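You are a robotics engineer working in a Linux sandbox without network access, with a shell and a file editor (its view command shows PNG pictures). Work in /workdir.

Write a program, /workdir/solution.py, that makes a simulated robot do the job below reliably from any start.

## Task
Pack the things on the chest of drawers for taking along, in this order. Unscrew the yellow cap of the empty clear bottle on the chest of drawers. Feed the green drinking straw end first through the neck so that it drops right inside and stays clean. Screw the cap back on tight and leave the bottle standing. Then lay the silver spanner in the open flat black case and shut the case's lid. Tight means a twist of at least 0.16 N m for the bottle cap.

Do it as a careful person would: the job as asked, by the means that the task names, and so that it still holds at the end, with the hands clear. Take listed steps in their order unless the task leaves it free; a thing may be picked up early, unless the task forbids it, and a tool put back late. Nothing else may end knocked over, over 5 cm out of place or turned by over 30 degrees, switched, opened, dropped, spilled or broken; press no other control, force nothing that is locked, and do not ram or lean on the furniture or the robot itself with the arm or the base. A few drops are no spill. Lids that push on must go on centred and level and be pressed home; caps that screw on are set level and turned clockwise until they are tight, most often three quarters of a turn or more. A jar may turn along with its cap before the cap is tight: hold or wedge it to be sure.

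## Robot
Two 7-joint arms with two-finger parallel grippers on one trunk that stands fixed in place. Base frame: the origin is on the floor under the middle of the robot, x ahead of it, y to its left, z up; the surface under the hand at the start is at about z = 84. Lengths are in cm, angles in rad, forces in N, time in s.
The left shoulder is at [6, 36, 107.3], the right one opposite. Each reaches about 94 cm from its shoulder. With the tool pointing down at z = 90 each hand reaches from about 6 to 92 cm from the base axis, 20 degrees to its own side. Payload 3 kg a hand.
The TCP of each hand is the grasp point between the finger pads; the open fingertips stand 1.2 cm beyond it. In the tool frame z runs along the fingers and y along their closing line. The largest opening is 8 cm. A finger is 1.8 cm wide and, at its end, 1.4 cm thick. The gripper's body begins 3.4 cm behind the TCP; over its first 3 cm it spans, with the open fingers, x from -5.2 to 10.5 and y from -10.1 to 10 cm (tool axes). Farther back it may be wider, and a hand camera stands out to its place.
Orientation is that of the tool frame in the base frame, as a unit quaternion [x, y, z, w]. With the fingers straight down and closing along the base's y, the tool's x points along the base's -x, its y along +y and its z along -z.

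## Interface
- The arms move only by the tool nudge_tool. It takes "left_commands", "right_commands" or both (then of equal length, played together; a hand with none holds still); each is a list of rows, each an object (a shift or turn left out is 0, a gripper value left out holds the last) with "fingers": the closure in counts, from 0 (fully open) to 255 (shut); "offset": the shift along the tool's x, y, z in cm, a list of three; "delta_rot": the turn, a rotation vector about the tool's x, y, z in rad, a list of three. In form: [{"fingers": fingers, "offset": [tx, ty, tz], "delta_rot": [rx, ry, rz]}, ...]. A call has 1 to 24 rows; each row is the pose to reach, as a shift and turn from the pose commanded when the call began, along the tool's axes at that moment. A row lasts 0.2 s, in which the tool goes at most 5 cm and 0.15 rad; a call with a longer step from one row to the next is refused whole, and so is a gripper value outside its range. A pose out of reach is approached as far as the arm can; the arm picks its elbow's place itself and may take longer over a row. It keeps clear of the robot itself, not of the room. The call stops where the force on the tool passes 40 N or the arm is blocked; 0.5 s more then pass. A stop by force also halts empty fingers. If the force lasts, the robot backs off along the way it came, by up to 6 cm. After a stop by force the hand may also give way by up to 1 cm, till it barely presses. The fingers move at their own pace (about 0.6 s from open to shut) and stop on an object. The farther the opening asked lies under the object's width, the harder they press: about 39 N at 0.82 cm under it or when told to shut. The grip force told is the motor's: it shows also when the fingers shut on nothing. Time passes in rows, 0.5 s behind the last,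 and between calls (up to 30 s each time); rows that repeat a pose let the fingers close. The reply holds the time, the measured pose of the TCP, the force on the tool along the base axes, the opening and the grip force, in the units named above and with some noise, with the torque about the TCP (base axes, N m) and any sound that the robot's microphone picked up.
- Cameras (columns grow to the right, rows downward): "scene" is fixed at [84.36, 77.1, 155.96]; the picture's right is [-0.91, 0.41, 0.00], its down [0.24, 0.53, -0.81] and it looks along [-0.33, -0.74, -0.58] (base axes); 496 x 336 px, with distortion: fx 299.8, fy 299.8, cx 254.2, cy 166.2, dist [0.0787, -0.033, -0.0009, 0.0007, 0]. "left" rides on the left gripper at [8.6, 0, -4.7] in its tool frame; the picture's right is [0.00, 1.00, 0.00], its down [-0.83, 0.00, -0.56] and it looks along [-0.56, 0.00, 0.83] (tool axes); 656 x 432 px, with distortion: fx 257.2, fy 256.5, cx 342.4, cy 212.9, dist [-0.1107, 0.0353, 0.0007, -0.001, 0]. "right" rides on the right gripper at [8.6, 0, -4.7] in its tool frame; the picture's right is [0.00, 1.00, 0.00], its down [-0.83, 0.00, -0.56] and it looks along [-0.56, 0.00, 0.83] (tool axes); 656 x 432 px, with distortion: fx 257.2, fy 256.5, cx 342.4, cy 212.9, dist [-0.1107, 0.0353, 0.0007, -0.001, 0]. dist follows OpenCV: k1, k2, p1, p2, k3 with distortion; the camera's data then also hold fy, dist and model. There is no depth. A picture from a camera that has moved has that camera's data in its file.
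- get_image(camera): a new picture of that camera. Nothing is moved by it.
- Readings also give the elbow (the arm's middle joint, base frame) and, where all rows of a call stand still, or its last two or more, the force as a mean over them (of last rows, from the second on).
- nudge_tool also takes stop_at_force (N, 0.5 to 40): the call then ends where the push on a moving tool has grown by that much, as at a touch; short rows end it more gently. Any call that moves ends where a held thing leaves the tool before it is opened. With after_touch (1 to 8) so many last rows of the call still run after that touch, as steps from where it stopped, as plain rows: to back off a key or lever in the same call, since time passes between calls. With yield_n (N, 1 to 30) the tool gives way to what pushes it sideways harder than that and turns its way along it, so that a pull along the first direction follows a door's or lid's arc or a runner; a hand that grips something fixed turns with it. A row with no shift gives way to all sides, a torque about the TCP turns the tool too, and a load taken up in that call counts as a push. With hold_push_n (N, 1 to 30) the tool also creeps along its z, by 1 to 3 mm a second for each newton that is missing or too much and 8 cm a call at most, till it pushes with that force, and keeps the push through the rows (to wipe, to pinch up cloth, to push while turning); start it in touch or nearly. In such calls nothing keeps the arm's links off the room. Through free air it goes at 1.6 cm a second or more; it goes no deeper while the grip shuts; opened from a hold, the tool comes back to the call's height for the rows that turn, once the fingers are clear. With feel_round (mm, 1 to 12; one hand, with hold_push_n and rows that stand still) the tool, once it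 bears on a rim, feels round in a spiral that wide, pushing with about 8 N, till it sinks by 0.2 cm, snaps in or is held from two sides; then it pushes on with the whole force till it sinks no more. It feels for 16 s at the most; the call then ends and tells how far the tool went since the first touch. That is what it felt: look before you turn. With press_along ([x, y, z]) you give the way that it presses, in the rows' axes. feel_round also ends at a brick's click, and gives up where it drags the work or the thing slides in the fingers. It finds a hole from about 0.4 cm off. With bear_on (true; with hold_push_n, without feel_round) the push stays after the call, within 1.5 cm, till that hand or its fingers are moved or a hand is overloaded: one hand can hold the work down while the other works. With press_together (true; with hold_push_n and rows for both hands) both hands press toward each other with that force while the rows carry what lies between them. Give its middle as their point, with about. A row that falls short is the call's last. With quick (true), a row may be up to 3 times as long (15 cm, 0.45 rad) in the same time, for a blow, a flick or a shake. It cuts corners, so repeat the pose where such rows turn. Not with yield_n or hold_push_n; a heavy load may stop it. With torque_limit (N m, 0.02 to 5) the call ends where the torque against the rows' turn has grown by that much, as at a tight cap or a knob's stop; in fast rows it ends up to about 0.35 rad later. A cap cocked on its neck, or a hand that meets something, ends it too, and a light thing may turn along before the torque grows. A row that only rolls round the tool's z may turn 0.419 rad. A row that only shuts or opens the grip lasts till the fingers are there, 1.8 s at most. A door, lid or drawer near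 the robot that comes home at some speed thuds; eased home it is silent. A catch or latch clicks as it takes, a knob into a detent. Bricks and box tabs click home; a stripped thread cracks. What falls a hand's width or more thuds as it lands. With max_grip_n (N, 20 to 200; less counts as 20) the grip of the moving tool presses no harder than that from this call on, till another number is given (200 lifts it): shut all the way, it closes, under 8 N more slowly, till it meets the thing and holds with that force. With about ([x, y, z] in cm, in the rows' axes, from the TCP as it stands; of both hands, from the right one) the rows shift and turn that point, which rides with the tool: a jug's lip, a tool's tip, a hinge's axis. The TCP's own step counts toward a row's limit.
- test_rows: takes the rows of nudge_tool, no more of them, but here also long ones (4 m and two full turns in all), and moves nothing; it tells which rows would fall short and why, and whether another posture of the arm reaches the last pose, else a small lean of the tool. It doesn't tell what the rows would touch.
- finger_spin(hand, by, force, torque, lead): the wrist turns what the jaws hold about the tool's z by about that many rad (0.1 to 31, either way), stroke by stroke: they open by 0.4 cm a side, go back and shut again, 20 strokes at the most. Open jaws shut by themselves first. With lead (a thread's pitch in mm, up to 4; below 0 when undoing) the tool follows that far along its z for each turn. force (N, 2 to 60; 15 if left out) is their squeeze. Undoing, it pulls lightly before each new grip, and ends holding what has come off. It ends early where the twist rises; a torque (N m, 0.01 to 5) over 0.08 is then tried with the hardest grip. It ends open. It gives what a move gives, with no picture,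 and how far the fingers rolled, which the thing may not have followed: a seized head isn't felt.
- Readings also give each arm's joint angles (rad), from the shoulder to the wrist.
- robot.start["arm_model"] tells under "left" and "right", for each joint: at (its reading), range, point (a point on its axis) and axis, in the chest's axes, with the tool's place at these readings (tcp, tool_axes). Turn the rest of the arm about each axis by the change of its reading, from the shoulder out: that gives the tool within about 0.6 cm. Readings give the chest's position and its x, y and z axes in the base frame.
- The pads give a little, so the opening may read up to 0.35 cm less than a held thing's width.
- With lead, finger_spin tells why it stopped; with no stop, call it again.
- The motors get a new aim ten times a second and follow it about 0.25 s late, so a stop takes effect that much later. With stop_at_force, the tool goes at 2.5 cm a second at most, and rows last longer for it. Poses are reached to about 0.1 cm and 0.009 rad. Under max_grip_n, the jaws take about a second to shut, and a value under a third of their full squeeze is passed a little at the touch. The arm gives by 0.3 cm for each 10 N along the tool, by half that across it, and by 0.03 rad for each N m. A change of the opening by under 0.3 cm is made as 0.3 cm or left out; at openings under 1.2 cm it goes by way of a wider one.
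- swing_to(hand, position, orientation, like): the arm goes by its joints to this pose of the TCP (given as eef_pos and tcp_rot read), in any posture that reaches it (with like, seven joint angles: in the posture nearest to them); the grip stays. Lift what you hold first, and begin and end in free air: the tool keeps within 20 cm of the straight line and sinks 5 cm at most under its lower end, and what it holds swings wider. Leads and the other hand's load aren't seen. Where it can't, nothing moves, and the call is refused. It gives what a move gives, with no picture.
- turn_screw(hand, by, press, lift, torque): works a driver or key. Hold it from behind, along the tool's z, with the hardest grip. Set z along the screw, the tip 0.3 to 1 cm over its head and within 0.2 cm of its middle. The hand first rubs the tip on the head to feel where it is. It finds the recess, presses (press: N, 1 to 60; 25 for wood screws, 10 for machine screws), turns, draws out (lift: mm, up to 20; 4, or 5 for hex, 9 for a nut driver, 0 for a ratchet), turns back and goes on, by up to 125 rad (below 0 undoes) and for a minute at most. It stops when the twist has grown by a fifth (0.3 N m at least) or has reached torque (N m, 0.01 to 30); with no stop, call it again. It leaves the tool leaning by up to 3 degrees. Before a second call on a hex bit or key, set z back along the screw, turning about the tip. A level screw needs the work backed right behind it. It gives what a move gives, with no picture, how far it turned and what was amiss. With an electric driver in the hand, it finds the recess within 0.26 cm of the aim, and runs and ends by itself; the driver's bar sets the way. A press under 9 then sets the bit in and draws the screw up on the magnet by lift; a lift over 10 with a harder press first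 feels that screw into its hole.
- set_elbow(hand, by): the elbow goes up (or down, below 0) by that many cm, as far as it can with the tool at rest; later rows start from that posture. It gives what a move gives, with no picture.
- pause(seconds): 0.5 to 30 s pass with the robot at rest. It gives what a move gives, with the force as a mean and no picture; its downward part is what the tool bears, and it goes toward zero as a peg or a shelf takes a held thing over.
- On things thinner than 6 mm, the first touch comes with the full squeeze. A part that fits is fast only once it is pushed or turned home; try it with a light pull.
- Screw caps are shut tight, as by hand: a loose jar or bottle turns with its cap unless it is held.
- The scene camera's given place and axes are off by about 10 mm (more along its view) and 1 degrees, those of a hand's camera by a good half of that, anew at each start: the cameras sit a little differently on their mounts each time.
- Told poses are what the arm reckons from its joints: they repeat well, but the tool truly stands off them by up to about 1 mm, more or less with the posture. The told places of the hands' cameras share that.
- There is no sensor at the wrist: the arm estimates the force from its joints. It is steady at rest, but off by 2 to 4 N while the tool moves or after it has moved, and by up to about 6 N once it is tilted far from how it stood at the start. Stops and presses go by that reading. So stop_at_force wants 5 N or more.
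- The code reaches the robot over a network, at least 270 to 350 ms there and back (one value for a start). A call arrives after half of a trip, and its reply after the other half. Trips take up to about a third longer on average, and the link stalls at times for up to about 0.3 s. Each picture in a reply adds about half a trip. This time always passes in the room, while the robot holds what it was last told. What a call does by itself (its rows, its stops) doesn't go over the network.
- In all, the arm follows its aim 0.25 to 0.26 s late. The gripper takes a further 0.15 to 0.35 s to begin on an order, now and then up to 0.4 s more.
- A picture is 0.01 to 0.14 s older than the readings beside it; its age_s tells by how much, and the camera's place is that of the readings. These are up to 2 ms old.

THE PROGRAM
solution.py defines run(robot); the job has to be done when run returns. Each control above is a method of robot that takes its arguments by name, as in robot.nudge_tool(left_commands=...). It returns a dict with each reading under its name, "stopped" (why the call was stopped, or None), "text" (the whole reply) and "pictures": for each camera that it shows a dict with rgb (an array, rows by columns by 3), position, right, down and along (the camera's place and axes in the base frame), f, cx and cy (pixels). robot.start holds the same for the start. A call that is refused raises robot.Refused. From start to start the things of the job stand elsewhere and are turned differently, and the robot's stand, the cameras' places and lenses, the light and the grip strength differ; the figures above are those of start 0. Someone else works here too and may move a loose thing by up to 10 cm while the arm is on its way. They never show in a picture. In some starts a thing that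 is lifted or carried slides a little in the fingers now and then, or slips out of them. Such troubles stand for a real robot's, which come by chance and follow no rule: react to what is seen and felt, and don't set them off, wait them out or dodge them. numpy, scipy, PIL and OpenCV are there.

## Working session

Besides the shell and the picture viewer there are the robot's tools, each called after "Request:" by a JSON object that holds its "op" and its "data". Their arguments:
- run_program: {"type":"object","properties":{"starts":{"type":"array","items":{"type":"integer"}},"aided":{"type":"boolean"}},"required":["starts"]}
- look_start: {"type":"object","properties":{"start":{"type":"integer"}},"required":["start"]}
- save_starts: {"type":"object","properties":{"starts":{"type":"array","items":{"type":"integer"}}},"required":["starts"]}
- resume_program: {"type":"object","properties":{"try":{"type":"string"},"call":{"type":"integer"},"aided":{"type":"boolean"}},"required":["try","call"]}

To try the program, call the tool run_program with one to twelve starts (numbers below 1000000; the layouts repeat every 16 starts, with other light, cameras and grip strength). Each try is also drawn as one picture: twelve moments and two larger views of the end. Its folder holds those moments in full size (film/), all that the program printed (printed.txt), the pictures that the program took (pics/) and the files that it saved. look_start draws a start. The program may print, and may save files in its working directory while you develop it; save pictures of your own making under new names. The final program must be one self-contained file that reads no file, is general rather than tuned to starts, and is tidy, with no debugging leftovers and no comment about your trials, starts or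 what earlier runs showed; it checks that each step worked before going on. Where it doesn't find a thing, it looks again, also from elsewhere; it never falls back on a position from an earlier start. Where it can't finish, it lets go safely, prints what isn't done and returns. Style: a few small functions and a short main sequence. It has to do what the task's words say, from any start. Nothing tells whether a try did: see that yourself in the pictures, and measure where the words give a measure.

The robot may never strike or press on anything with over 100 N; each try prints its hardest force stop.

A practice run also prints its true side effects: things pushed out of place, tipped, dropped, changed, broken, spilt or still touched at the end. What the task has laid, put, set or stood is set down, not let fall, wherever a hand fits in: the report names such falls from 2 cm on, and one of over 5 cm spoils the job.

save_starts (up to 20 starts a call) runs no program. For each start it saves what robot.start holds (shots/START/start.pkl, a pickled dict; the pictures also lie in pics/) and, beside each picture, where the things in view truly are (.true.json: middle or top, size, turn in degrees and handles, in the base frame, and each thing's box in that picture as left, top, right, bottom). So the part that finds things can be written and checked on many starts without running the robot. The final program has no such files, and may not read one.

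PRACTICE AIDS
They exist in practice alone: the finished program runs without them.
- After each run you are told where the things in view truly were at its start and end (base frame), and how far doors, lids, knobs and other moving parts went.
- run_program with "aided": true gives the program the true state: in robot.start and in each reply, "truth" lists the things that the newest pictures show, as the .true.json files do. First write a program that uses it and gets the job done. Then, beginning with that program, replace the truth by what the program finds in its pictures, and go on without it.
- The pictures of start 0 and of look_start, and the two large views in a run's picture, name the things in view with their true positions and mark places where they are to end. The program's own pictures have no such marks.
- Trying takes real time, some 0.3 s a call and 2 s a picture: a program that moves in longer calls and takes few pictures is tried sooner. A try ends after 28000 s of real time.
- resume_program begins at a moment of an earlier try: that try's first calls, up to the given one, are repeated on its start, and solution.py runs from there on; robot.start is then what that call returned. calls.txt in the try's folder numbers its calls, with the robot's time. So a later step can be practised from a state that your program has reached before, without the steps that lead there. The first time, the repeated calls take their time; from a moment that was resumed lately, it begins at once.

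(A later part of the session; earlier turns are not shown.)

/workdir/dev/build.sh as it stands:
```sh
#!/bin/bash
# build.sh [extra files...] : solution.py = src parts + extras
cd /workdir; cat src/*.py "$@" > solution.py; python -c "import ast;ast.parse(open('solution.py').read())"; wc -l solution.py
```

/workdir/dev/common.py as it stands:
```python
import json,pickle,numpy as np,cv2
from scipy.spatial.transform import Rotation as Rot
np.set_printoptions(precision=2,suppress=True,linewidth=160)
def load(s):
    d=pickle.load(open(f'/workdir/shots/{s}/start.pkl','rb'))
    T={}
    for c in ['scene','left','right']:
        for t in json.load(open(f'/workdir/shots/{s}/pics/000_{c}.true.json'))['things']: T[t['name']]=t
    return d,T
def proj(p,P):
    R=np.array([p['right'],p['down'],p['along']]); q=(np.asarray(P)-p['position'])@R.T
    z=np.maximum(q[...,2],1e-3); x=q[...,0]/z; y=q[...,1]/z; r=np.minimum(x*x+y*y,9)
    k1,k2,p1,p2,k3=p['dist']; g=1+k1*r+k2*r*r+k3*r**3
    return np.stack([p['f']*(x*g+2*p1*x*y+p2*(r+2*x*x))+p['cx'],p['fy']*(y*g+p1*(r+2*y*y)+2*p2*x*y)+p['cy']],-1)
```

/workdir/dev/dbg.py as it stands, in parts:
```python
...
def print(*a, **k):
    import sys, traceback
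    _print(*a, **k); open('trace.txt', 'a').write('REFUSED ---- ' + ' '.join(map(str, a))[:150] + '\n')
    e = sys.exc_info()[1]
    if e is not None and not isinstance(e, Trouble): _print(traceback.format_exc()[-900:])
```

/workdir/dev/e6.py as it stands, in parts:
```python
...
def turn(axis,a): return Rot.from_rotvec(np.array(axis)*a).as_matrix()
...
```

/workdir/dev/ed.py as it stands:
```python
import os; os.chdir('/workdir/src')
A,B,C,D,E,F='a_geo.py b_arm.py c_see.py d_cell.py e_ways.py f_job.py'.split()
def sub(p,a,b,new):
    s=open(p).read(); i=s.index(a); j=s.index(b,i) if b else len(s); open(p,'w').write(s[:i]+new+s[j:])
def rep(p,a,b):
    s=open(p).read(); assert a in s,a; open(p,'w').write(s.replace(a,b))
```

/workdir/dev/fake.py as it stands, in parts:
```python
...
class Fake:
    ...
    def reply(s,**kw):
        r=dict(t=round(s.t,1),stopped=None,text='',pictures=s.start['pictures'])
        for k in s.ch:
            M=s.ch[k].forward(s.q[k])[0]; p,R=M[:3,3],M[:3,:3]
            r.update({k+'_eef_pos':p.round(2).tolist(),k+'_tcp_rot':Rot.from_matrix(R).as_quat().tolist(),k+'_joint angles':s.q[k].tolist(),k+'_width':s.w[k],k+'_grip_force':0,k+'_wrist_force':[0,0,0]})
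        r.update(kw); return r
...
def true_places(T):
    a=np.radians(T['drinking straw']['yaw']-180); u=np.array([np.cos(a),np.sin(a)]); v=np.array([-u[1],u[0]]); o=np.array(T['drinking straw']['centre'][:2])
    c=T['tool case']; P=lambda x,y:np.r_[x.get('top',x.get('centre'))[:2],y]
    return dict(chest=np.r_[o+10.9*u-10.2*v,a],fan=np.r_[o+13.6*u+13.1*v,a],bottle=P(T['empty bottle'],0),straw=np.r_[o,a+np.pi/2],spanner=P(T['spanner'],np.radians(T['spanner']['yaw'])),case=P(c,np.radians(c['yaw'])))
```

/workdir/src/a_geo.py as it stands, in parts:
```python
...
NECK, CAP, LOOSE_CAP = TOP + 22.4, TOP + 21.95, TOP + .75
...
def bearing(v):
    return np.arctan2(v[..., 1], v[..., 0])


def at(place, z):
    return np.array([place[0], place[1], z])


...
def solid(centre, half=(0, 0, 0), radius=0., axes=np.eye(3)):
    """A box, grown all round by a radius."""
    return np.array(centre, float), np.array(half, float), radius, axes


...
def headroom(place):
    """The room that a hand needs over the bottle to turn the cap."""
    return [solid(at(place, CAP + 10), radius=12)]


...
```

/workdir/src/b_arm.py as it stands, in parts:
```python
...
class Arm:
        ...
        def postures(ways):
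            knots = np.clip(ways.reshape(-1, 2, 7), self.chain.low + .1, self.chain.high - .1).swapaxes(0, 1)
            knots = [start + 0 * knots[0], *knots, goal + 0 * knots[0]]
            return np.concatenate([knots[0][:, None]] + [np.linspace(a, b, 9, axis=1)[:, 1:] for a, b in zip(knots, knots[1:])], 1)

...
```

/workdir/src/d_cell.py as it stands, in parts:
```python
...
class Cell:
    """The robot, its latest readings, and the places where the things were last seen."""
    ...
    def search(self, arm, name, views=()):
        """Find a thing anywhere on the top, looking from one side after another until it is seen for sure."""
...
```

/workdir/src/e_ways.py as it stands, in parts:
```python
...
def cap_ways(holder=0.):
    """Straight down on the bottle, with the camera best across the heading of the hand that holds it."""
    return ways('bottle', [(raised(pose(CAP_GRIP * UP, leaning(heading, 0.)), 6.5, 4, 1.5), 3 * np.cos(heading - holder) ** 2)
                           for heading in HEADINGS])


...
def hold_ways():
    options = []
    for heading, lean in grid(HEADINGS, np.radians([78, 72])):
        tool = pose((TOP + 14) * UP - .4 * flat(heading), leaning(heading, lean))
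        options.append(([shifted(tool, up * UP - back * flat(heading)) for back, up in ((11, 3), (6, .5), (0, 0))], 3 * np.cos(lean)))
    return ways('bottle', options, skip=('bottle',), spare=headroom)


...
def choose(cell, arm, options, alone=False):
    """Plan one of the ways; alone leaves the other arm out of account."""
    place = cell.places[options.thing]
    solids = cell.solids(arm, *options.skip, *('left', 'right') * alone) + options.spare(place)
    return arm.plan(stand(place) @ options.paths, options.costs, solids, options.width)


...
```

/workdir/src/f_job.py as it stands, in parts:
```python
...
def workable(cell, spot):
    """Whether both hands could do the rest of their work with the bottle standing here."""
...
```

Request:
{"op": "run_program", "data": {"starts": [48,43,38,36,27,30], "aided": true}}

```text
start 48: the program crashed; ended at 54 s after 31 calls; force stops 0; side effects: none; picture: runs/029_start48/film.png
truly, at the start (base frame, cm): empty bottle middle [65.0, 5.4, 95.2], turned 145.0 degrees; drinking straw middle [74.0, 24.5, 84.3], turned 135.0 degrees; spare bottle top [65.0, 5.4, 84.4], turned 145.0 degrees; spanner middle [58.5, 18.2, 84.3], turned 62.0 degrees; tool case top [56.5, -10.4, 84.4], turned -119.0 degrees; tool case lid middle [65.6, -15.4, 92.8], turned to 115.0 degrees (shut 0.0, open 115.0); bottle cap middle [65.0, 5.4, 106.0], turned 145.0 degrees
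truly, at the end (base frame, cm): empty bottle middle [65.0, 5.4, 95.2], turned 145.0 degrees; drinking straw middle [74.0, 24.5, 84.3], turned 135.0 degrees; spare bottle top [65.0, 5.4, 84.4], turned 145.0 degrees; spanner middle [58.5, 18.2, 84.3], turned 62.0 degrees; tool case top [56.5, -10.4, 84.4], turned -119.0 degrees; tool case lid middle [65.6, -15.4, 92.8], turned to 115.0 degrees (shut 0.0, open 115.0); bottle cap middle [65.0, 5.4, 106.0], turned 145.0 degrees; desk fan vanes middle [91.7, 26.1, 110.5], turned to 0.0 degrees (shut 0.0, open 180.0); desk fan speed dial middle [89.4, 27.8, 88.7], turned to 0.0 degrees (shut 0.0, open 120.0); desk fan middle [95.2, 23.8, 103.9], turned -125.0 degrees; top chest drawer middle [70.3, 14.5, 71.4], slid to 0.0 (shut 0.0, open 34.3); desk fan plug middle [95.3, -1.9, 104.0], turned -135.0 degrees; tool case middle [56.5, -10.4, 85.7], turned -119.0 degrees
truly, parts that move: tool case lid turns from 0 (shut) to 115 (open) degrees: 115 at the start, 115 to 115 on the way, 115 at the end; desk fan vanes turns from 0 (shut) to 180 (open) degrees: 0 at the start, 0 to 0 on the way, 0 at the end; top chest drawer slides from 0 (shut) to 343 (open) mm: 0 at the start, 0 to 0 on the way, 0 at the end; desk fan speed dial turns from 0 (shut) to 120 (open) degrees: 0 at the start, 0 to 0 on the way, 0 at the end
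Traceback (most recent call last):
  File "solution.py", line 1479, in run
    h0 = hold_bottle(cell)
  File "solution.py", line 1120, in hold_bottle
    left.move(*approach(cell, left, hold_ways()))
               ~~~~~~~~^^^^^^^^^^^^^^^^^^^^^^^^^
  File "solution.py", line 998, in approach
    check(choice, f'no hand can get at the {options.thing}')
    ~~~~~^^^^^^^^^^^^^^^^^^^^^^^^^^^^^^^^^^^^^^^^^^^^^^^^^^^
  File "solution.py", line 35, in check
    raise Trouble(words)
<run_path>.Trouble: no hand can get at the bottle

start 43: the program crashed; ended at 54 s after 31 calls; force stops 0; side effects: none; picture: runs/029_start43/film.png
truly, at the start (base frame, cm): empty bottle middle [63.2, 9.5, 95.2], turned 119.0 degrees; drinking straw middle [77.6, 21.0, 84.3], turned 135.0 degrees; spare bottle top [63.2, 9.5, 84.4], turned 119.0 degrees; spanner middle [46.0, -6.4, 84.3], turned 61.0 degrees; tool case top [71.9, -13.6, 84.4], turned 91.0 degrees; tool case lid middle [61.6, -13.8, 92.8], turned to 115.0 degrees (shut 0.0, open 115.0); bottle cap middle [63.2, 9.5, 106.0], turned 119.0 degrees
truly, at the end (base frame, cm): empty bottle middle [63.2, 9.5, 95.2], turned 119.0 degrees; drinking straw middle [77.6, 21.0, 84.3], turned 135.0 degrees; spare bottle top [63.2, 9.5, 84.4], turned 119.0 degrees; spanner middle [46.0, -6.4, 84.3], turned 61.0 degrees; tool case top [71.9, -13.6, 84.4], turned 91.0 degrees; tool case lid middle [61.6, -13.8, 92.8], turned to 115.0 degrees (shut 0.0, open 115.0); bottle cap middle [63.2, 9.5, 106.0], turned 119.0 degrees; desk fan vanes middle [95.3, 22.6, 110.5], turned to 0.0 degrees (shut 0.0, open 180.0); desk fan speed dial middle [92.9, 24.3, 88.7], turned to 0.0 degrees (shut 0.0, open 120.0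); desk fan middle [98.7, 20.2, 103.9], turned -125.0 degrees; top chest drawer middle [73.9, 11.0, 71.4], slid to 0.0 (shut 0.0, open 34.3); desk fan plug middle [98.8, -5.5, 104.0], turned -135.0 degrees; tool case middle [71.9, -13.6, 85.7], turned 91.0 degrees
truly, parts that move: tool case lid turns from 0 (shut) to 115 (open) degrees: 115 at the start, 115 to 115 on the way, 115 at the end; desk fan vanes turns from 0 (shut) to 180 (open) degrees: 0 at the start, 0 to 0 on the way, 0 at the end; top chest drawer slides from 0 (shut) to 343 (open) mm: 0 at the start, 0 to 0 on the way, 0 at the end; desk fan speed dial turns from 0 (shut) to 120 (open) degrees: 0 at the start, 0 to 0 on the way, 0 at the end
Traceback (most recent call last):
  File "solution.py", line 1479, in run
    h0 = hold_bottle(cell)
  File "solution.py", line 1120, in hold_bottle
    left.move(*approach(cell, left, hold_ways()))
               ~~~~~~~~^^^^^^^^^^^^^^^^^^^^^^^^^
  File "solution.py", line 998, in approach
    check(choice, f'no hand can get at the {options.thing}')
    ~~~~~^^^^^^^^^^^^^^^^^^^^^^^^^^^^^^^^^^^^^^^^^^^^^^^^^^^
  File "solution.py", line 35, in check
    raise Trouble(words)
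<run_path>.Trouble: no hand can get at the bottle

start 38: the program crashed; ended at 53 s after 31 calls; force stops 0; side effects: none; picture: runs/029_start38/film.png
truly, at the start (base frame, cm): empty bottle middle [63.6, 16.3, 95.2], turned 95.0 degrees; drinking straw middle [77.6, 21.0, 84.3], turned 135.0 degrees; spare bottle top [63.6, 16.3, 84.4], turned 95.0 degrees; spanner middle [55.2, 1.3, 84.3], turned 65.0 degrees; tool case top [64.9, -19.9, 84.4], turned 73.0 degrees; tool case lid middle [55.0, -16.9, 92.8], turned to 115.0 degrees (shut 0.0, open 115.0); bottle cap middle [63.6, 16.3, 106.0], turned 95.0 degrees
truly, at the end (base frame, cm): empty bottle middle [63.6, 16.3, 95.2], turned 95.0 degrees; drinking straw middle [77.6, 21.0, 84.3], turned 135.0 degrees; spare bottle top [63.6, 16.3, 84.4], turned 95.0 degrees; spanner middle [55.2, 1.3, 84.3], turned 65.0 degrees; tool case top [64.9, -19.9, 84.4], turned 73.0 degrees; tool case lid middle [55.0, -16.9, 92.8], turned to 115.0 degrees (shut 0.0, open 115.0); bottle cap middle [63.6, 16.3, 106.0], turned 95.0 degrees; desk fan vanes middle [95.3, 22.6, 110.5], turned to 0.0 degrees (shut 0.0, open 180.0); desk fan speed dial middle [92.9, 24.2, 88.7], turned to 0.0 degrees (shut 0.0, open 120.0); desk fan middle [98.7, 20.2, 103.9], turned -125.0 degrees; top chest drawer middle [73.9, 11.0, 71.4], slid to 0.0 (shut 0.0, open 34.3); desk fan plug middle [98.8, -5.5, 104.0], turned -135.0 degrees
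truly, parts that move: tool case lid turns from 0 (shut) to 115 (open) degrees: 115 at the start, 115 to 115 on the way, 115 at the end; desk fan vanes turns from 0 (shut) to 180 (open) degrees: 0 at the start, 0 to 0 on the way, 0 at the end; top chest drawer slides from 0 (shut) to 343 (open) mm: 0 at the start, 0 to 0 on the way, 0 at the end; desk fan speed dial turns from 0 (shut) to 120 (open) degrees: 0 at the start, 0 to 0 on the way, 0 at the end
Traceback (most recent call last):
  File "solution.py", line 1479, in run
    h0 = hold_bottle(cell)
  File "solution.py", line 1120, in hold_bottle
    left.move(*approach(cell, left, hold_ways()))
               ~~~~~~~~^^^^^^^^^^^^^^^^^^^^^^^^^
  File "solution.py", line 998, in approach
    check(choice, f'no hand can get at the {options.thing}')
    ~~~~~^^^^^^^^^^^^^^^^^^^^^^^^^^^^^^^^^^^^^^^^^^^^^^^^^^^
  File "solution.py", line 35, in check
    raise Trouble(words)
<run_path>.Trouble: no hand can get at the bottle

start 36: the program crashed; ended at 55 s after 31 calls; force stops 0; side effects: none; picture: runs/029_start36/film.png
truly, at the start (base frame, cm): empty bottle middle [69.3, 3.0, 95.2], turned 24.0 degrees; drinking straw middle [77.6, 21.0, 84.3], turned 135.0 degrees; spare bottle top [69.3, 3.0, 84.4], turned 24.0 degrees; spanner middle [55.2, -2.3, 84.3], turned 41.0 degrees; tool case top [65.5, -15.2, 84.4], turned -55.0 degrees; tool case lid middle [74.0, -9.2, 92.8], turned to 115.0 degrees (shut 0.0, open 115.0); bottle cap middle [69.3, 3.0, 106.0], turned 24.0 degrees
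truly, at the end (base frame, cm): empty bottle middle [69.3, 3.0, 95.2], turned 24.0 degrees; drinking straw middle [77.6, 21.0, 84.3], turned 135.0 degrees; spare bottle top [69.3, 3.0, 84.4], turned 24.0 degrees; spanner middle [55.2, -2.3, 84.3], turned 41.0 degrees; tool case top [65.5, -15.2, 84.4], turned -55.0 degrees; tool case lid middle [74.0, -9.2, 92.8], turned to 115.0 degrees (shut 0.0, open 115.0); bottle cap middle [69.3, 3.0, 106.0], turned 24.0 degrees; desk fan vanes middle [95.3, 22.6, 110.5], turned to 0.0 degrees (shut 0.0, open 180.0); desk fan speed dial middle [92.9, 24.3, 88.7], turned to 0.0 degrees (shut 0.0, open 120.0); desk fan middle [98.7, 20.2, 103.9], turned -125.0 degrees; top chest drawer middle [73.9, 11.0, 71.4], slid to 0.0 (shut 0.0, open 34.3); desk fan plug middle [98.8, -5.5, 104.0], turned -135.0 degrees
truly, parts that move: tool case lid turns from 0 (shut) to 115 (open) degrees: 115 at the start, 115 to 115 on the way, 115 at the end; desk fan vanes turns from 0 (shut) to 180 (open) degrees: 0 at the start, 0 to 0 on the way, 0 at the end; top chest drawer slides from 0 (shut) to 343 (open) mm: 0 at the start, 0 to 0 on the way, 0 at the end; desk fan speed dial turns from 0 (shut) to 120 (open) degrees: 0 at the start, 0 to 0 on the way, 0 at the end
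Traceback (most recent call last):
  File "solution.py", line 1479, in run
    h0 = hold_bottle(cell)
  File "solution.py", line 1120, in hold_bottle
    left.move(*approach(cell, left, hold_ways()))
               ~~~~~~~~^^^^^^^^^^^^^^^^^^^^^^^^^
  File "solution.py", line 998, in approach
    check(choice, f'no hand can get at the {options.thing}')
    ~~~~~^^^^^^^^^^^^^^^^^^^^^^^^^^^^^^^^^^^^^^^^^^^^^^^^^^^
  File "solution.py", line 35, in check
    raise Trouble(words)
<run_path>.Trouble: no hand can get at the bottle

start 27: the program crashed; ended at 51 s after 31 calls; force stops 0; side effects: none; picture: runs/029_start27/film.png
truly, at the start (base frame, cm): empty bottle middle [63.2, 9.5, 95.2], turned 119.0 degrees; drinking straw middle [77.6, 21.0, 84.3], turned 135.0 degrees; spare bottle top [63.2, 9.5, 84.4], turned 119.0 degrees; spanner middle [46.0, -6.4, 84.3], turned 61.0 degrees; tool case top [71.9, -13.6, 84.4], turned 91.0 degrees; tool case lid middle [61.6, -13.8, 92.8], turned to 115.0 degrees (shut 0.0, open 115.0); bottle cap middle [63.2, 9.5, 106.0], turned 119.0 degrees
truly, at the end (base frame, cm): empty bottle middle [63.2, 9.5, 95.2], turned 119.0 degrees; drinking straw middle [77.6, 21.0, 84.3], turned 135.0 degrees; spare bottle top [63.2, 9.5, 84.4], turned 119.0 degrees; spanner middle [46.0, -6.4, 84.3], turned 61.0 degrees; tool case top [71.9, -13.6, 84.4], turned 91.0 degrees; tool case lid middle [61.6, -13.8, 92.8], turned to 115.0 degrees (shut 0.0, open 115.0); bottle cap middle [63.2, 9.5, 106.0], turned 119.0 degrees; desk fan vanes middle [95.3, 22.6, 110.5], turned to 0.0 degrees (shut 0.0, open 180.0); desk fan speed dial middle [92.9, 24.2, 88.7], turned to 0.0 degrees (shut 0.0, open 120.0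); desk fan middle [98.7, 20.2, 103.9], turned -125.0 degrees; top chest drawer middle [73.9, 11.0, 71.4], slid to 0.0 (shut 0.0, open 34.3); desk fan plug middle [98.8, -5.5, 104.0], turned -135.0 degrees; tool case middle [71.9, -13.6, 85.7], turned 91.0 degrees
truly, parts that move: tool case lid turns from 0 (shut) to 115 (open) degrees: 115 at the start, 115 to 115 on the way, 115 at the end; desk fan vanes turns from 0 (shut) to 180 (open) degrees: 0 at the start, 0 to 0 on the way, 0 at the end; top chest drawer slides from 0 (shut) to 343 (open) mm: 0 at the start, 0 to 0 on the way, 0 at the end; desk fan speed dial turns from 0 (shut) to 120 (open) degrees: 0 at the start, 0 to 0 on the way, 0 at the end
Traceback (most recent call last):
  File "solution.py", line 1479, in run
    h0 = hold_bottle(cell)
  File "solution.py", line 1120, in hold_bottle
    left.move(*approach(cell, left, hold_ways()))
               ~~~~~~~~^^^^^^^^^^^^^^^^^^^^^^^^^
  File "solution.py", line 998, in approach
    check(choice, f'no hand can get at the {options.thing}')
    ~~~~~^^^^^^^^^^^^^^^^^^^^^^^^^^^^^^^^^^^^^^^^^^^^^^^^^^^
  File "solution.py", line 35, in check
    raise Trouble(words)
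<run_path>.Trouble: no hand can get at the bottle

start 30: the program crashed; ended at 53 s after 31 calls; force stops 0; side effects: none; picture: runs/029_start30/film.png
truly, at the start (base frame, cm): empty bottle middle [81.1, 12.0, 95.2], turned -22.0 degrees; drinking straw middle [77.6, 28.1, 84.3], turned 135.0 degrees; spare bottle top [81.1, 12.0, 84.4], turned -22.0 degrees; spanner middle [59.9, 16.3, 84.3], turned -88.0 degrees; tool case top [68.9, -4.0, 84.4], turned 166.0 degrees; tool case lid middle [66.4, -14.0, 92.8], turned to 115.0 degrees (shut 0.0, open 115.0)
truly, at the end (base frame, cm): empty bottle middle [81.1, 12.0, 95.2], turned -22.0 degrees; drinking straw middle [77.6, 28.1, 84.3], turned 135.0 degrees; spare bottle top [81.1, 12.0, 84.4], turned -22.0 degrees; spanner middle [59.9, 16.3, 84.3], turned -88.0 degrees; tool case top [68.9, -4.0, 84.4], turned 166.0 degrees; tool case lid middle [66.4, -14.0, 92.8], turned to 115.0 degrees (shut 0.0, open 115.0); bottle cap middle [81.1, 12.0, 106.0], turned -22.0 degrees; desk fan vanes middle [95.3, 29.7, 110.5], turned to 0.0 degrees (shut 0.0, open 180.0); desk fan speed dial middle [92.9, 31.3, 88.7], turned to 0.0 degrees (shut 0.0, open 120.0); desk fan middle [98.7, 27.3, 103.9], turned -125.0 degrees; tool case middle [68.9, -4.0, 85.7], turned 166.0 degrees; top chest drawer middle [73.9, 18.0, 71.4], slid to 0.0 (shut 0.0, open 34.3); desk fan plug middle [98.8, 1.6, 104.0], turned -135.0 degrees
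truly, parts that move: tool case lid turns from 0 (shut) to 115 (open) degrees: 115 at the start, 115 to 115 on the way, 115 at the end; desk fan vanes turns from 0 (shut) to 180 (open) degrees: 0 at the start, 0 to 0 on the way, 0 at the end; top chest drawer slides from 0 (shut) to 343 (open) mm: 0 at the start, 0 to 0 on the way, 0 at the end; desk fan speed dial turns from 0 (shut) to 120 (open) degrees: 0 at the start, 0 to 0 on the way, 0 at the end
Traceback (most recent call last):
  File "solution.py", line 1479, in run
    h0 = hold_bottle(cell)
  File "solution.py", line 1120, in hold_bottle
    left.move(*approach(cell, left, hold_ways()))
               ~~~~~~~~^^^^^^^^^^^^^^^^^^^^^^^^^
  File "solution.py", line 998, in approach
    check(choice, f'no hand can get at the {options.thing}')
    ~~~~~^^^^^^^^^^^^^^^^^^^^^^^^^^^^^^^^^^^^^^^^^^^^^^^^^^^
  File "solution.py", line 35, in check
    raise Trouble(words)
<run_path>.Trouble: no hand can get at the bottle
```

```bash
cd /workdir; cat runs/029_*/exp.txt | python -c "
import sys,re
L=[l for l in sys.stdin]
for v in '0123':
    S=[l for l in L if l[1]==v]
    print(v,len(S),'stuck',sum('STUCK' in l for l in S),'turn',*sorted(int(float(re.search(r'turn(-?\d+)',l)[1])) for l in S), 'short', sum(',1.1' in l or ',1.0' in l for l in S))
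"; grep -h "STUCK\|LOST" runs/029_*/exp.txt | tr -s ' ' | cut -c1-130; grep -hv "asked for" runs/029_*/exp.txt | head -5
```

```text
0 0 stuck 0 turn short 0
1 0 stuck 0 turn short 0
2 0 stuck 0 turn short 0
3 0 stuck 0 turn short 0cat: 'runs/029_*/exp.txt': No such file or directory
grep: runs/029_*/exp.txt: No such file or directory
grep: runs/029_*/exp.txt: No such file or directory
```

```bash
cd /workdir/dev; cat fake.py t_room.py | head -70; ls ../shots | tr '\n' ' '
```

```text
"""Kinematic stand-in for the robot, for checking the planner offline."""
import sys; sys.path.insert(0,'/workdir/dev')
from common import load
import numpy as np
from scipy.spatial.transform import Rotation as Rot
class Fake:
    class Refused(Exception): pass
    def __init__(s,n,Chain):
        s.start,s.T=load(n); s.ch={k:Chain(s.start['arm_model'][k],np.array(s.start['chest position'])) for k in('left','right')}
        s.q={k:np.array(s.start[k+'_joint angles']) for k in s.ch}; s.w={k:8. for k in s.ch}; s.t=0; s.swings=0; s.hook=None
    def reply(s,**kw):
        r=dict(t=round(s.t,1),stopped=None,text='',pictures=s.start['pictures'])
        for k in s.ch:
            M=s.ch[k].forward(s.q[k])[0]; p,R=M[:3,3],M[:3,:3]
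            r.update({k+'_eef_pos':p.round(2).tolist(),k+'_tcp_rot':Rot.from_matrix(R).as_quat().tolist(),k+'_joint angles':s.q[k].tolist(),k+'_width':s.w[k],k+'_grip_force':0,k+'_wrist_force':[0,0,0]})
        r.update(kw); return r
    def get_image(s,camera): s.t+=.5; return s.reply()
    def swing_to(s,hand,position,orientation,like): s.q[hand]=np.array(like); s.t+=2.2; s.swings+=1; return s.reply()
    def nudge_tool(s,left_commands=None,right_commands=None,**kw):
        k='left' if left_commands else 'right'; rows=left_commands or right_commands; M=s.ch[k].forward(s.q[k])[0]; p,R=M[:3,3],M[:3,:3]
        for row in rows:
            D=np.eye(4); D[:3,3]=row.get('offset',[0,0,0]); D[:3,:3]=Rot.from_rotvec(row.get('delta_rot',[0,0,0])).as_matrix(); q,ok=s.ch[k].inverse(M@D,s.q[k][None],10,.02)
            if not ok[0]: print('      (row short)',k,p.round())
            s.q[k]=q[0]; s.t+=.2
            if 'fingers' in row: s.w[k]=8*(1-row['fingers']/255)
        s.t+=.8; return s.reply()

def true_places(T):
    a=np.radians(T['drinking straw']['yaw']-180); u=np.array([np.cos(a),np.sin(a)]); v=np.array([-u[1],u[0]]); o=np.array(T['drinking straw']['centre'][:2])
    c=T['tool case']; P=lambda x,y:np.r_[x.get('top',x.get('centre'))[:2],y]
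    return dict(chest=np.r_[o+10.9*u-10.2*v,a],fan=np.r_[o+13.6*u+13.1*v,a],bottle=P(T['empty bottle'],0),straw=np.r_[o,a+np.pi/2],spanner=P(T['spanner'],np.radians(T['spanner']['yaw'])),case=P(c,np.radians(c['yaw'])))
from logs import *
from fake import *
import time
for n in eval(sys.argv[1]):
    r=Fake(n,Chain); c=Cell(r); c.places=true_places(r.T); t=time.time()
    out=[]
    for k in range(3):
        try: out.append(room_needed(c))
        except Trouble as e: out.append(str(e))
    print(n,out,workable(c,c.places['bottle']),f'{time.time()-t:.1f}s')
0 1 10 11 12 13 14 15 2 3 4 5 6 7 8 9 
```

```bash
cd /workdir/dev; python - <<'E'
from ed import *
rep(A,"solid(at(place, CAP + 10), radius=12)","solid(at(place, CAP + 16), (0, 0, 0), 12)".replace("(0, 0, 0), 12","radius=12"))
E
cat > t_hw.py <<'E'
from logs import *
from fake import *
for n in range(16):
    r=Fake(n,Chain); c=Cell(r); c.places=true_places(r.T)
    o=hold_ways(); ch=choose(c,c.left,o,alone=True); out=f"{n} work {workable(c,c.places['bottle'])}"
    if ch:
        R=o.paths[ch.index,-1,:3,:3]; h=bearing(R[:,2]); out+=f" room{ch.room:.1f} lean{np.degrees(np.arccos(-R[2,2])):.0f} h{np.degrees(h):.0f}"
        r.q['left']=ch.postures[-1]; r.w['left']=5.6; c.read.update(r.reply())
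        c2=choose(c,c.right,cap_ways(h)); out+=f" cap room {c2 and round(c2.room,1)}"
    print(out)
E
python t_hw.py
```

```text
0 work True room2.4 lean78 h-75 cap room 3.0
1 work False room0.5 lean78 h-45 cap room None
2 work True room2.7 lean78 h-75 cap room 3.0
3 work False room2.4 lean78 h-90 cap room 3.0
4 work True room2.4 lean78 h-75 cap room 2.9
5 work True room2.9 lean78 h-60 cap room 3.0
6 work False room3.0 lean78 h-45 cap room None
7 work False room2.7 lean72 h30 cap room None
8 work False
9 work False room3.0 lean78 h-60 cap room None
10 work False room2.4 lean78 h-90 cap room 2.8
11 work False room2.7 lean78 h-60 cap room 3.0
12 work False room3.0 lean78 h-75 cap room None
13 work False room2.5 lean78 h-45 cap room None
14 work False room3.0 lean78 h15 cap room None
15 work False room2.0 lean78 h-60 cap room None
```

```bash
cd /workdir; dev/build.sh dev/x1.py
```

```text
1509 solution.py
```

Request:
{"op": "run_program", "data": {"starts": [48,36,34,37,43], "aided": true}}

```text
start 48: the program ran to its end; ended at 1260 s after 329 calls; force stops 0; side effects: none; picture: runs/030_start48/film.png
truly, at the start (base frame, cm): empty bottle middle [65.0, 5.4, 95.2], turned 145.0 degrees; drinking straw middle [74.0, 24.5, 84.3], turned 135.0 degrees; spare bottle top [65.0, 5.4, 84.4], turned 145.0 degrees; spanner middle [58.5, 18.2, 84.3], turned 62.0 degrees; tool case top [56.5, -10.4, 84.4], turned -119.0 degrees; tool case lid middle [65.6, -15.4, 92.8], turned to 115.0 degrees (shut 0.0, open 115.0); bottle cap middle [65.0, 5.4, 106.0], turned 145.0 degrees
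truly, at the end (base frame, cm): empty bottle middle [63.6, 7.7, 95.2], turned 99.0 degrees; drinking straw middle [74.0, 24.5, 84.3], turned 135.0 degrees; spare bottle top [63.6, 7.7, 84.4], turned 99.0 degrees; spanner middle [58.5, 18.2, 84.3], turned 62.0 degrees; tool case lid middle [65.6, -15.4, 92.8], turned to 115.0 degrees (shut 0.0, open 115.0); bottle cap middle [63.6, 7.7, 106.0], turned 101.0 degrees; tool case middle [56.5, -10.4, 85.7], turned -119.0 degrees; top chest drawer middle [70.3, 14.5, 71.4], slid to 0.0 (shut 0.0, open 34.3); desk fan plug middle [95.3, -1.9, 104.0], turned -135.0 degrees; desk fan speed dial middle [89.4, 27.8, 88.7], turned to 0.0 degrees (shut 0.0, open 120.0); desk fan vanes middle [91.7, 26.1, 110.5], turned to 0.0 degrees (shut 0.0, open 180.0); desk fan middle [95.2, 23.8, 103.9], turned -125.0 degrees; desk fan cord middle [97.8, 4.4, 87.8]
truly, parts that move: tool case lid turns from 0 (shut) to 115 (open) degrees: 115 at the start, 115 to 115 on the way, 115 at the end; desk fan vanes turns from 0 (shut) to 180 (open) degrees: 0 at the start, 0 to 0 on the way, 0 at the end; top chest drawer slides from 0 (shut) to 343 (open) mm: 0 at the start, 0 to 0 on the way, 0 at the end; desk fan speed dial turns from 0 (shut) to 120 (open) degrees: 0 at the start, 0 to 0 on the way, 0 at the end

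start 36: the program ran to its end; ended at 1252 s after 327 calls; force stops 0; side effects: none; picture: runs/030_start36/film.png
truly, at the start (base frame, cm): empty bottle middle [69.3, 3.0, 95.2], turned 24.0 degrees; drinking straw middle [77.6, 21.0, 84.3], turned 135.0 degrees; spare bottle top [69.3, 3.0, 84.4], turned 24.0 degrees; spanner middle [55.2, -2.3, 84.3], turned 41.0 degrees; tool case top [65.5, -15.2, 84.4], turned -55.0 degrees; tool case lid middle [74.0, -9.2, 92.8], turned to 115.0 degrees (shut 0.0, open 115.0); bottle cap middle [69.3, 3.0, 106.0], turned 24.0 degrees
truly, at the end (base frame, cm): empty bottle middle [70.1, 3.8, 95.2], turned -29.0 degrees; drinking straw middle [77.6, 21.0, 84.3], turned 135.0 degrees; spare bottle top [70.1, 3.8, 84.4], turned -29.0 degrees; spanner middle [55.2, -2.3, 84.3], turned 41.0 degrees; tool case lid middle [74.1, -9.5, 92.8], turned to 115.0 degrees (shut 0.0, open 115.0); bottle cap middle [70.1, 3.8, 106.0], turned -29.0 degrees; tool case middle [65.6, -15.4, 85.7], turned -55.0 degrees; top chest drawer middle [73.9, 11.0, 71.4], slid to 0.0 (shut 0.0, open 34.3); desk fan plug middle [98.8, -5.5, 104.0], turned -135.0 degrees; desk fan speed dial middle [92.9, 24.3, 88.7], turned to 0.0 degrees (shut 0.0, open 120.0); desk fan vanes middle [95.3, 22.6, 110.5], turned to 0.0 degrees (shut 0.0, open 180.0); desk fan middle [98.7, 20.2, 103.9], turned -125.0 degrees; desk fan cord middle [101.4, 0.9, 87.8]; second chest drawer middle [73.8, 11.0, 54.0], slid to 0.0 (shut 0.0, open 34.3)
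truly, parts that move: tool case lid turns from 0 (shut) to 115 (open) degrees: 115 at the start, 115 to 115 on the way, 115 at the end; desk fan vanes turns from 0 (shut) to 180 (open) degrees: 0 at the start, 0 to 0 on the way, 0 at the end; top chest drawer slides from 0 (shut) to 343 (open) mm: 0 at the start, 0 to 0 on the way, 0 at the end; desk fan speed dial turns from 0 (shut) to 120 (open) degrees: 0 at the start, 0 to 0 on the way, 0 at the end; second chest drawer slides from 0 (shut) to 343 (open) mm: 0 at the start, 0 to 0 on the way, 0 at the end

start 34: the program ran to its end; ended at 1212 s after 329 calls; force stops 0; side effects: none; picture: runs/030_start34/film.png
truly, at the start (base frame, cm): empty bottle middle [74.8, -8.8, 95.2], turned 48.0 degrees; drinking straw middle [81.1, 17.5, 84.3], turned 135.0 degrees; spare bottle top [74.8, -8.8, 84.4], turned 48.0 degrees; spanner middle [56.7, -1.0, 84.3], turned 127.0 degrees; tool case top [62.8, -23.9, 84.4], turned 147.0 degrees; tool case lid middle [57.2, -32.6, 92.8], turned to 115.0 degrees (shut 0.0, open 115.0); bottle cap middle [74.8, -8.8, 106.0], turned 48.0 degrees
truly, at the end (base frame, cm): empty bottle middle [74.3, -9.1, 95.2], turned 36.0 degrees; drinking straw middle [81.1, 17.5, 84.3], turned 135.0 degrees; spare bottle top [74.3, -9.1, 84.4], turned 36.0 degrees; tool case top [62.8, -23.9, 84.4], turned 147.0 degrees; tool case lid middle [57.2, -32.6, 92.8], turned to 115.0 degrees (shut 0.0, open 115.0); bottle cap middle [74.3, -9.1, 106.0], turned 38.0 degrees; tool case middle [62.8, -23.9, 85.7], turned 147.0 degrees; desk fan plug middle [102.3, -9.0, 104.0], turned -135.0 degrees; top chest drawer middle [77.4, 7.4, 71.4], slid to 0.0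 (shut 0.0, open 34.3); desk fan cord middle [104.9, -2.7, 87.8]; desk fan middle [102.2, 16.7, 103.9], turned -125.0 degrees; desk fan speed dial middle [96.5, 20.7, 88.7], turned to 0.0 degrees (shut 0.0, open 120.0); desk fan vanes middle [98.8, 19.1, 110.5], turned to 0.0 degrees (shut 0.0, open 180.0)
truly, parts that move: tool case lid turns from 0 (shut) to 115 (open) degrees: 115 at the start, 115 to 115 on the way, 115 at the end; desk fan vanes turns from 0 (shut) to 180 (open) degrees: 0 at the start, 0 to 0 on the way, 0 at the end; top chest drawer slides from 0 (shut) to 343 (open) mm: 0 at the start, 0 to 0 on the way, 0 at the end; desk fan speed dial turns from 0 (shut) to 120 (open) degrees: 0 at the start, 0 to 0 on the way, 0 at the end

start 37: the program crashed; ended at 132 s after 55 calls; force stops 0; side effects: none; picture: runs/030_start37/film.png
truly, at the start (base frame, cm): empty bottle middle [70.6, 0.2, 95.2], turned 111.0 degrees; drinking straw middle [74.0, 24.5, 84.3], turned 135.0 degrees; spare bottle top [70.6, 0.2, 84.4], turned 111.0 degrees; spanner middle [54.9, 4.3, 84.3], turned 67.0 degrees; tool case top [60.0, -18.6, 84.4], turned 16.0 degrees; tool case lid middle [57.1, -8.7, 92.8], turned to 115.0 degrees (shut 0.0, open 115.0); bottle cap middle [70.6, 0.2, 106.0], turned 111.0 degrees
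truly, at the end (base frame, cm): empty bottle middle [70.6, 0.2, 95.2], turned 111.0 degrees; drinking straw middle [74.0, 24.5, 84.3], turned 135.0 degrees; spare bottle top [70.6, 0.2, 84.4], turned 111.0 degrees; spanner middle [54.9, 4.3, 84.3], turned 67.0 degrees; tool case top [60.0, -18.6, 84.4], turned 16.0 degrees; tool case lid middle [57.1, -8.7, 92.8], turned to 115.0 degrees (shut 0.0, open 115.0); bottle cap middle [70.6, 0.2, 106.0], turned 111.0 degrees; desk fan vanes middle [91.7, 26.1, 110.5], turned to 0.0 degrees (shut 0.0, open 180.0); desk fan speed dial middle [89.4, 27.8, 88.7], turned to 0.0 degrees (shut 0.0, open 120.0); desk fan middle [95.2, 23.8, 103.9], turned -125.0 degrees; top chest drawer middle [70.3, 14.5, 71.4], slid to 0.0 (shut 0.0, open 34.3); desk fan plug middle [95.3, -1.9, 104.0], turned -135.0 degrees; tool case middle [60.0, -18.6, 85.7], turned 16.0 degrees
truly, parts that move: tool case lid turns from 0 (shut) to 115 (open) degrees: 115 at the start, 115 to 115 on the way, 115 at the end; desk fan vanes turns from 0 (shut) to 180 (open) degrees: 0 at the start, 0 to 0 on the way, 0 at the end; top chest drawer slides from 0 (shut) to 343 (open) mm: 0 at the start, 0 to 0 on the way, 0 at the end; desk fan speed dial turns from 0 (shut) to 120 (open) degrees: 0 at the start, 0 to 0 on the way, 0 at the end
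Traceback (most recent call last):
  File "solution.py", line 1478, in run
    survey(cell)
    ~~~~~~^^^^^^
  File "solution.py", line 855, in survey
    cell.search(cell.left, name, views)
    ~~~~~~~~~~~^^^^^^^^^^^^^^^^^^^^^^^^
  File "solution.py", line 794, in search
    check(wish, f'the {name} is not to be seen')
    ~~~~~^^^^^^^^^^^^^^^^^^^^^^^^^^^^^^^^^^^^^^^
  File "solution.py", line 35, in check
    raise Trouble(words)
<run_path>.Trouble: the spanner is not to be seen

start 43: the program ran to its end; ended at 1343 s after 346 calls; force stops 0; side effects: spare bottle was pushed out of place; picture: runs/030_start43/film.png
truly, at the start (base frame, cm): empty bottle middle [63.2, 9.5, 95.2], turned 119.0 degrees; drinking straw middle [77.6, 21.0, 84.3], turned 135.0 degrees; spare bottle top [63.2, 9.5, 84.4], turned 119.0 degrees; spanner middle [46.0, -6.4, 84.3], turned 61.0 degrees; tool case top [71.9, -13.6, 84.4], turned 91.0 degrees; tool case lid middle [61.6, -13.8, 92.8], turned to 115.0 degrees (shut 0.0, open 115.0); bottle cap middle [63.2, 9.5, 106.0], turned 119.0 degrees
truly, at the end (base frame, cm): empty bottle middle [59.0, 3.9, 95.2], turned 109.0 degrees; drinking straw middle [77.6, 21.0, 84.3], turned 135.0 degrees; spanner middle [46.0, -6.4, 84.3], turned 61.0 degrees; tool case top [71.9, -13.6, 84.4], turned 91.0 degrees; tool case lid middle [61.6, -13.8, 92.8], turned to 115.0 degrees (shut 0.0, open 115.0); bottle cap middle [59.0, 3.9, 106.0], turned 109.0 degrees; tool case middle [71.9, -13.6, 85.7], turned 91.0 degrees; top chest drawer middle [73.9, 11.0, 71.4], slid to 0.0 (shut 0.0, open 34.3); desk fan plug middle [98.8, -5.5, 104.0], turned -135.0 degrees; desk fan speed dial middle [92.9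, 24.3, 88.7], turned to 0.0 degrees (shut 0.0, open 120.0); desk fan vanes middle [95.3, 22.6, 110.5], turned to 0.0 degrees (shut 0.0, open 180.0); desk fan middle [98.7, 20.2, 103.9], turned -125.0 degrees
truly, parts that move: tool case lid turns from 0 (shut) to 115 (open) degrees: 115 at the start, 115 to 115 on the way, 115 at the end; desk fan vanes turns from 0 (shut) to 180 (open) degrees: 0 at the start, 0 to 0 on the way, 0 at the end; top chest drawer slides from 0 (shut) to 343 (open) mm: 0 at the start, 0 to 0 on the way, 0 at the end; desk fan speed dial turns from 0 (shut) to 120 (open) degrees: 0 at the start, 0 to 0 on the way, 0 at the end
```

```bash
cd /workdir; cat runs/030_*/exp.txt | python -c "
import sys,re
L=[l for l in sys.stdin]
for v in '0123':
    S=[l for l in L if l[1]==v]
    print(v,len(S),'stuck',sum('STUCK' in l for l in S),'turn',*sorted(int(float(re.search(r'turn(-?\d+)',l)[1])) for l in S), 'short', sum(',1.1' in l or ',1.0' in l for l in S))
"; grep -h "STUCK\|LOST" runs/030_*/exp.txt | tr -s ' ' | cut -c1-130; grep -hv "asked for" runs/030_*/exp.txt | head -5
```

```text
0 28 stuck 2 turn -11 -9 -8 -7 -5 -5 -5 -3 -3 -2 -1 -1 -1 -1 -1 -1 0 0 0 1 1 1 1 1 1 1 1 2 short 17
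1 28 stuck 0 turn -6 -6 -5 -5 -5 -4 -3 -1 -1 0 0 0 0 0 0 0 0 1 1 1 1 1 1 1 1 2 3 3 short 4
2 28 stuck 0 turn -9 -8 -5 -5 -4 -1 -1 -1 0 0 0 0 0 0 0 0 0 0 0 0 0 0 1 1 1 1 2 2 short 0
3 28 stuck 1 turn -10 -8 -6 -5 -4 -3 -2 -1 -1 -1 -1 0 0 0 0 0 1 1 1 1 1 1 1 1 1 3 3 3 short 0
v0 rel17 w5.72>5.50 g15 turn-11 rolled-1.5,1.5 asked for shift[ 0.2 -0.1] release[ 0.9 -0. ] t1 STUCK
v3 rel34 w5.26>5.26 g29 turn1 rolled-1.5,1.5 asked for shift[-0.2 0.1] release[-0.4 -0.1] t0 STUCK
v0 rel20 w5.71>5.63 g17 turn-8 rolled-1.5,1.5 asked for shift[-0.1 0. ] release[-0.5 0. ] t0 STUCK
```

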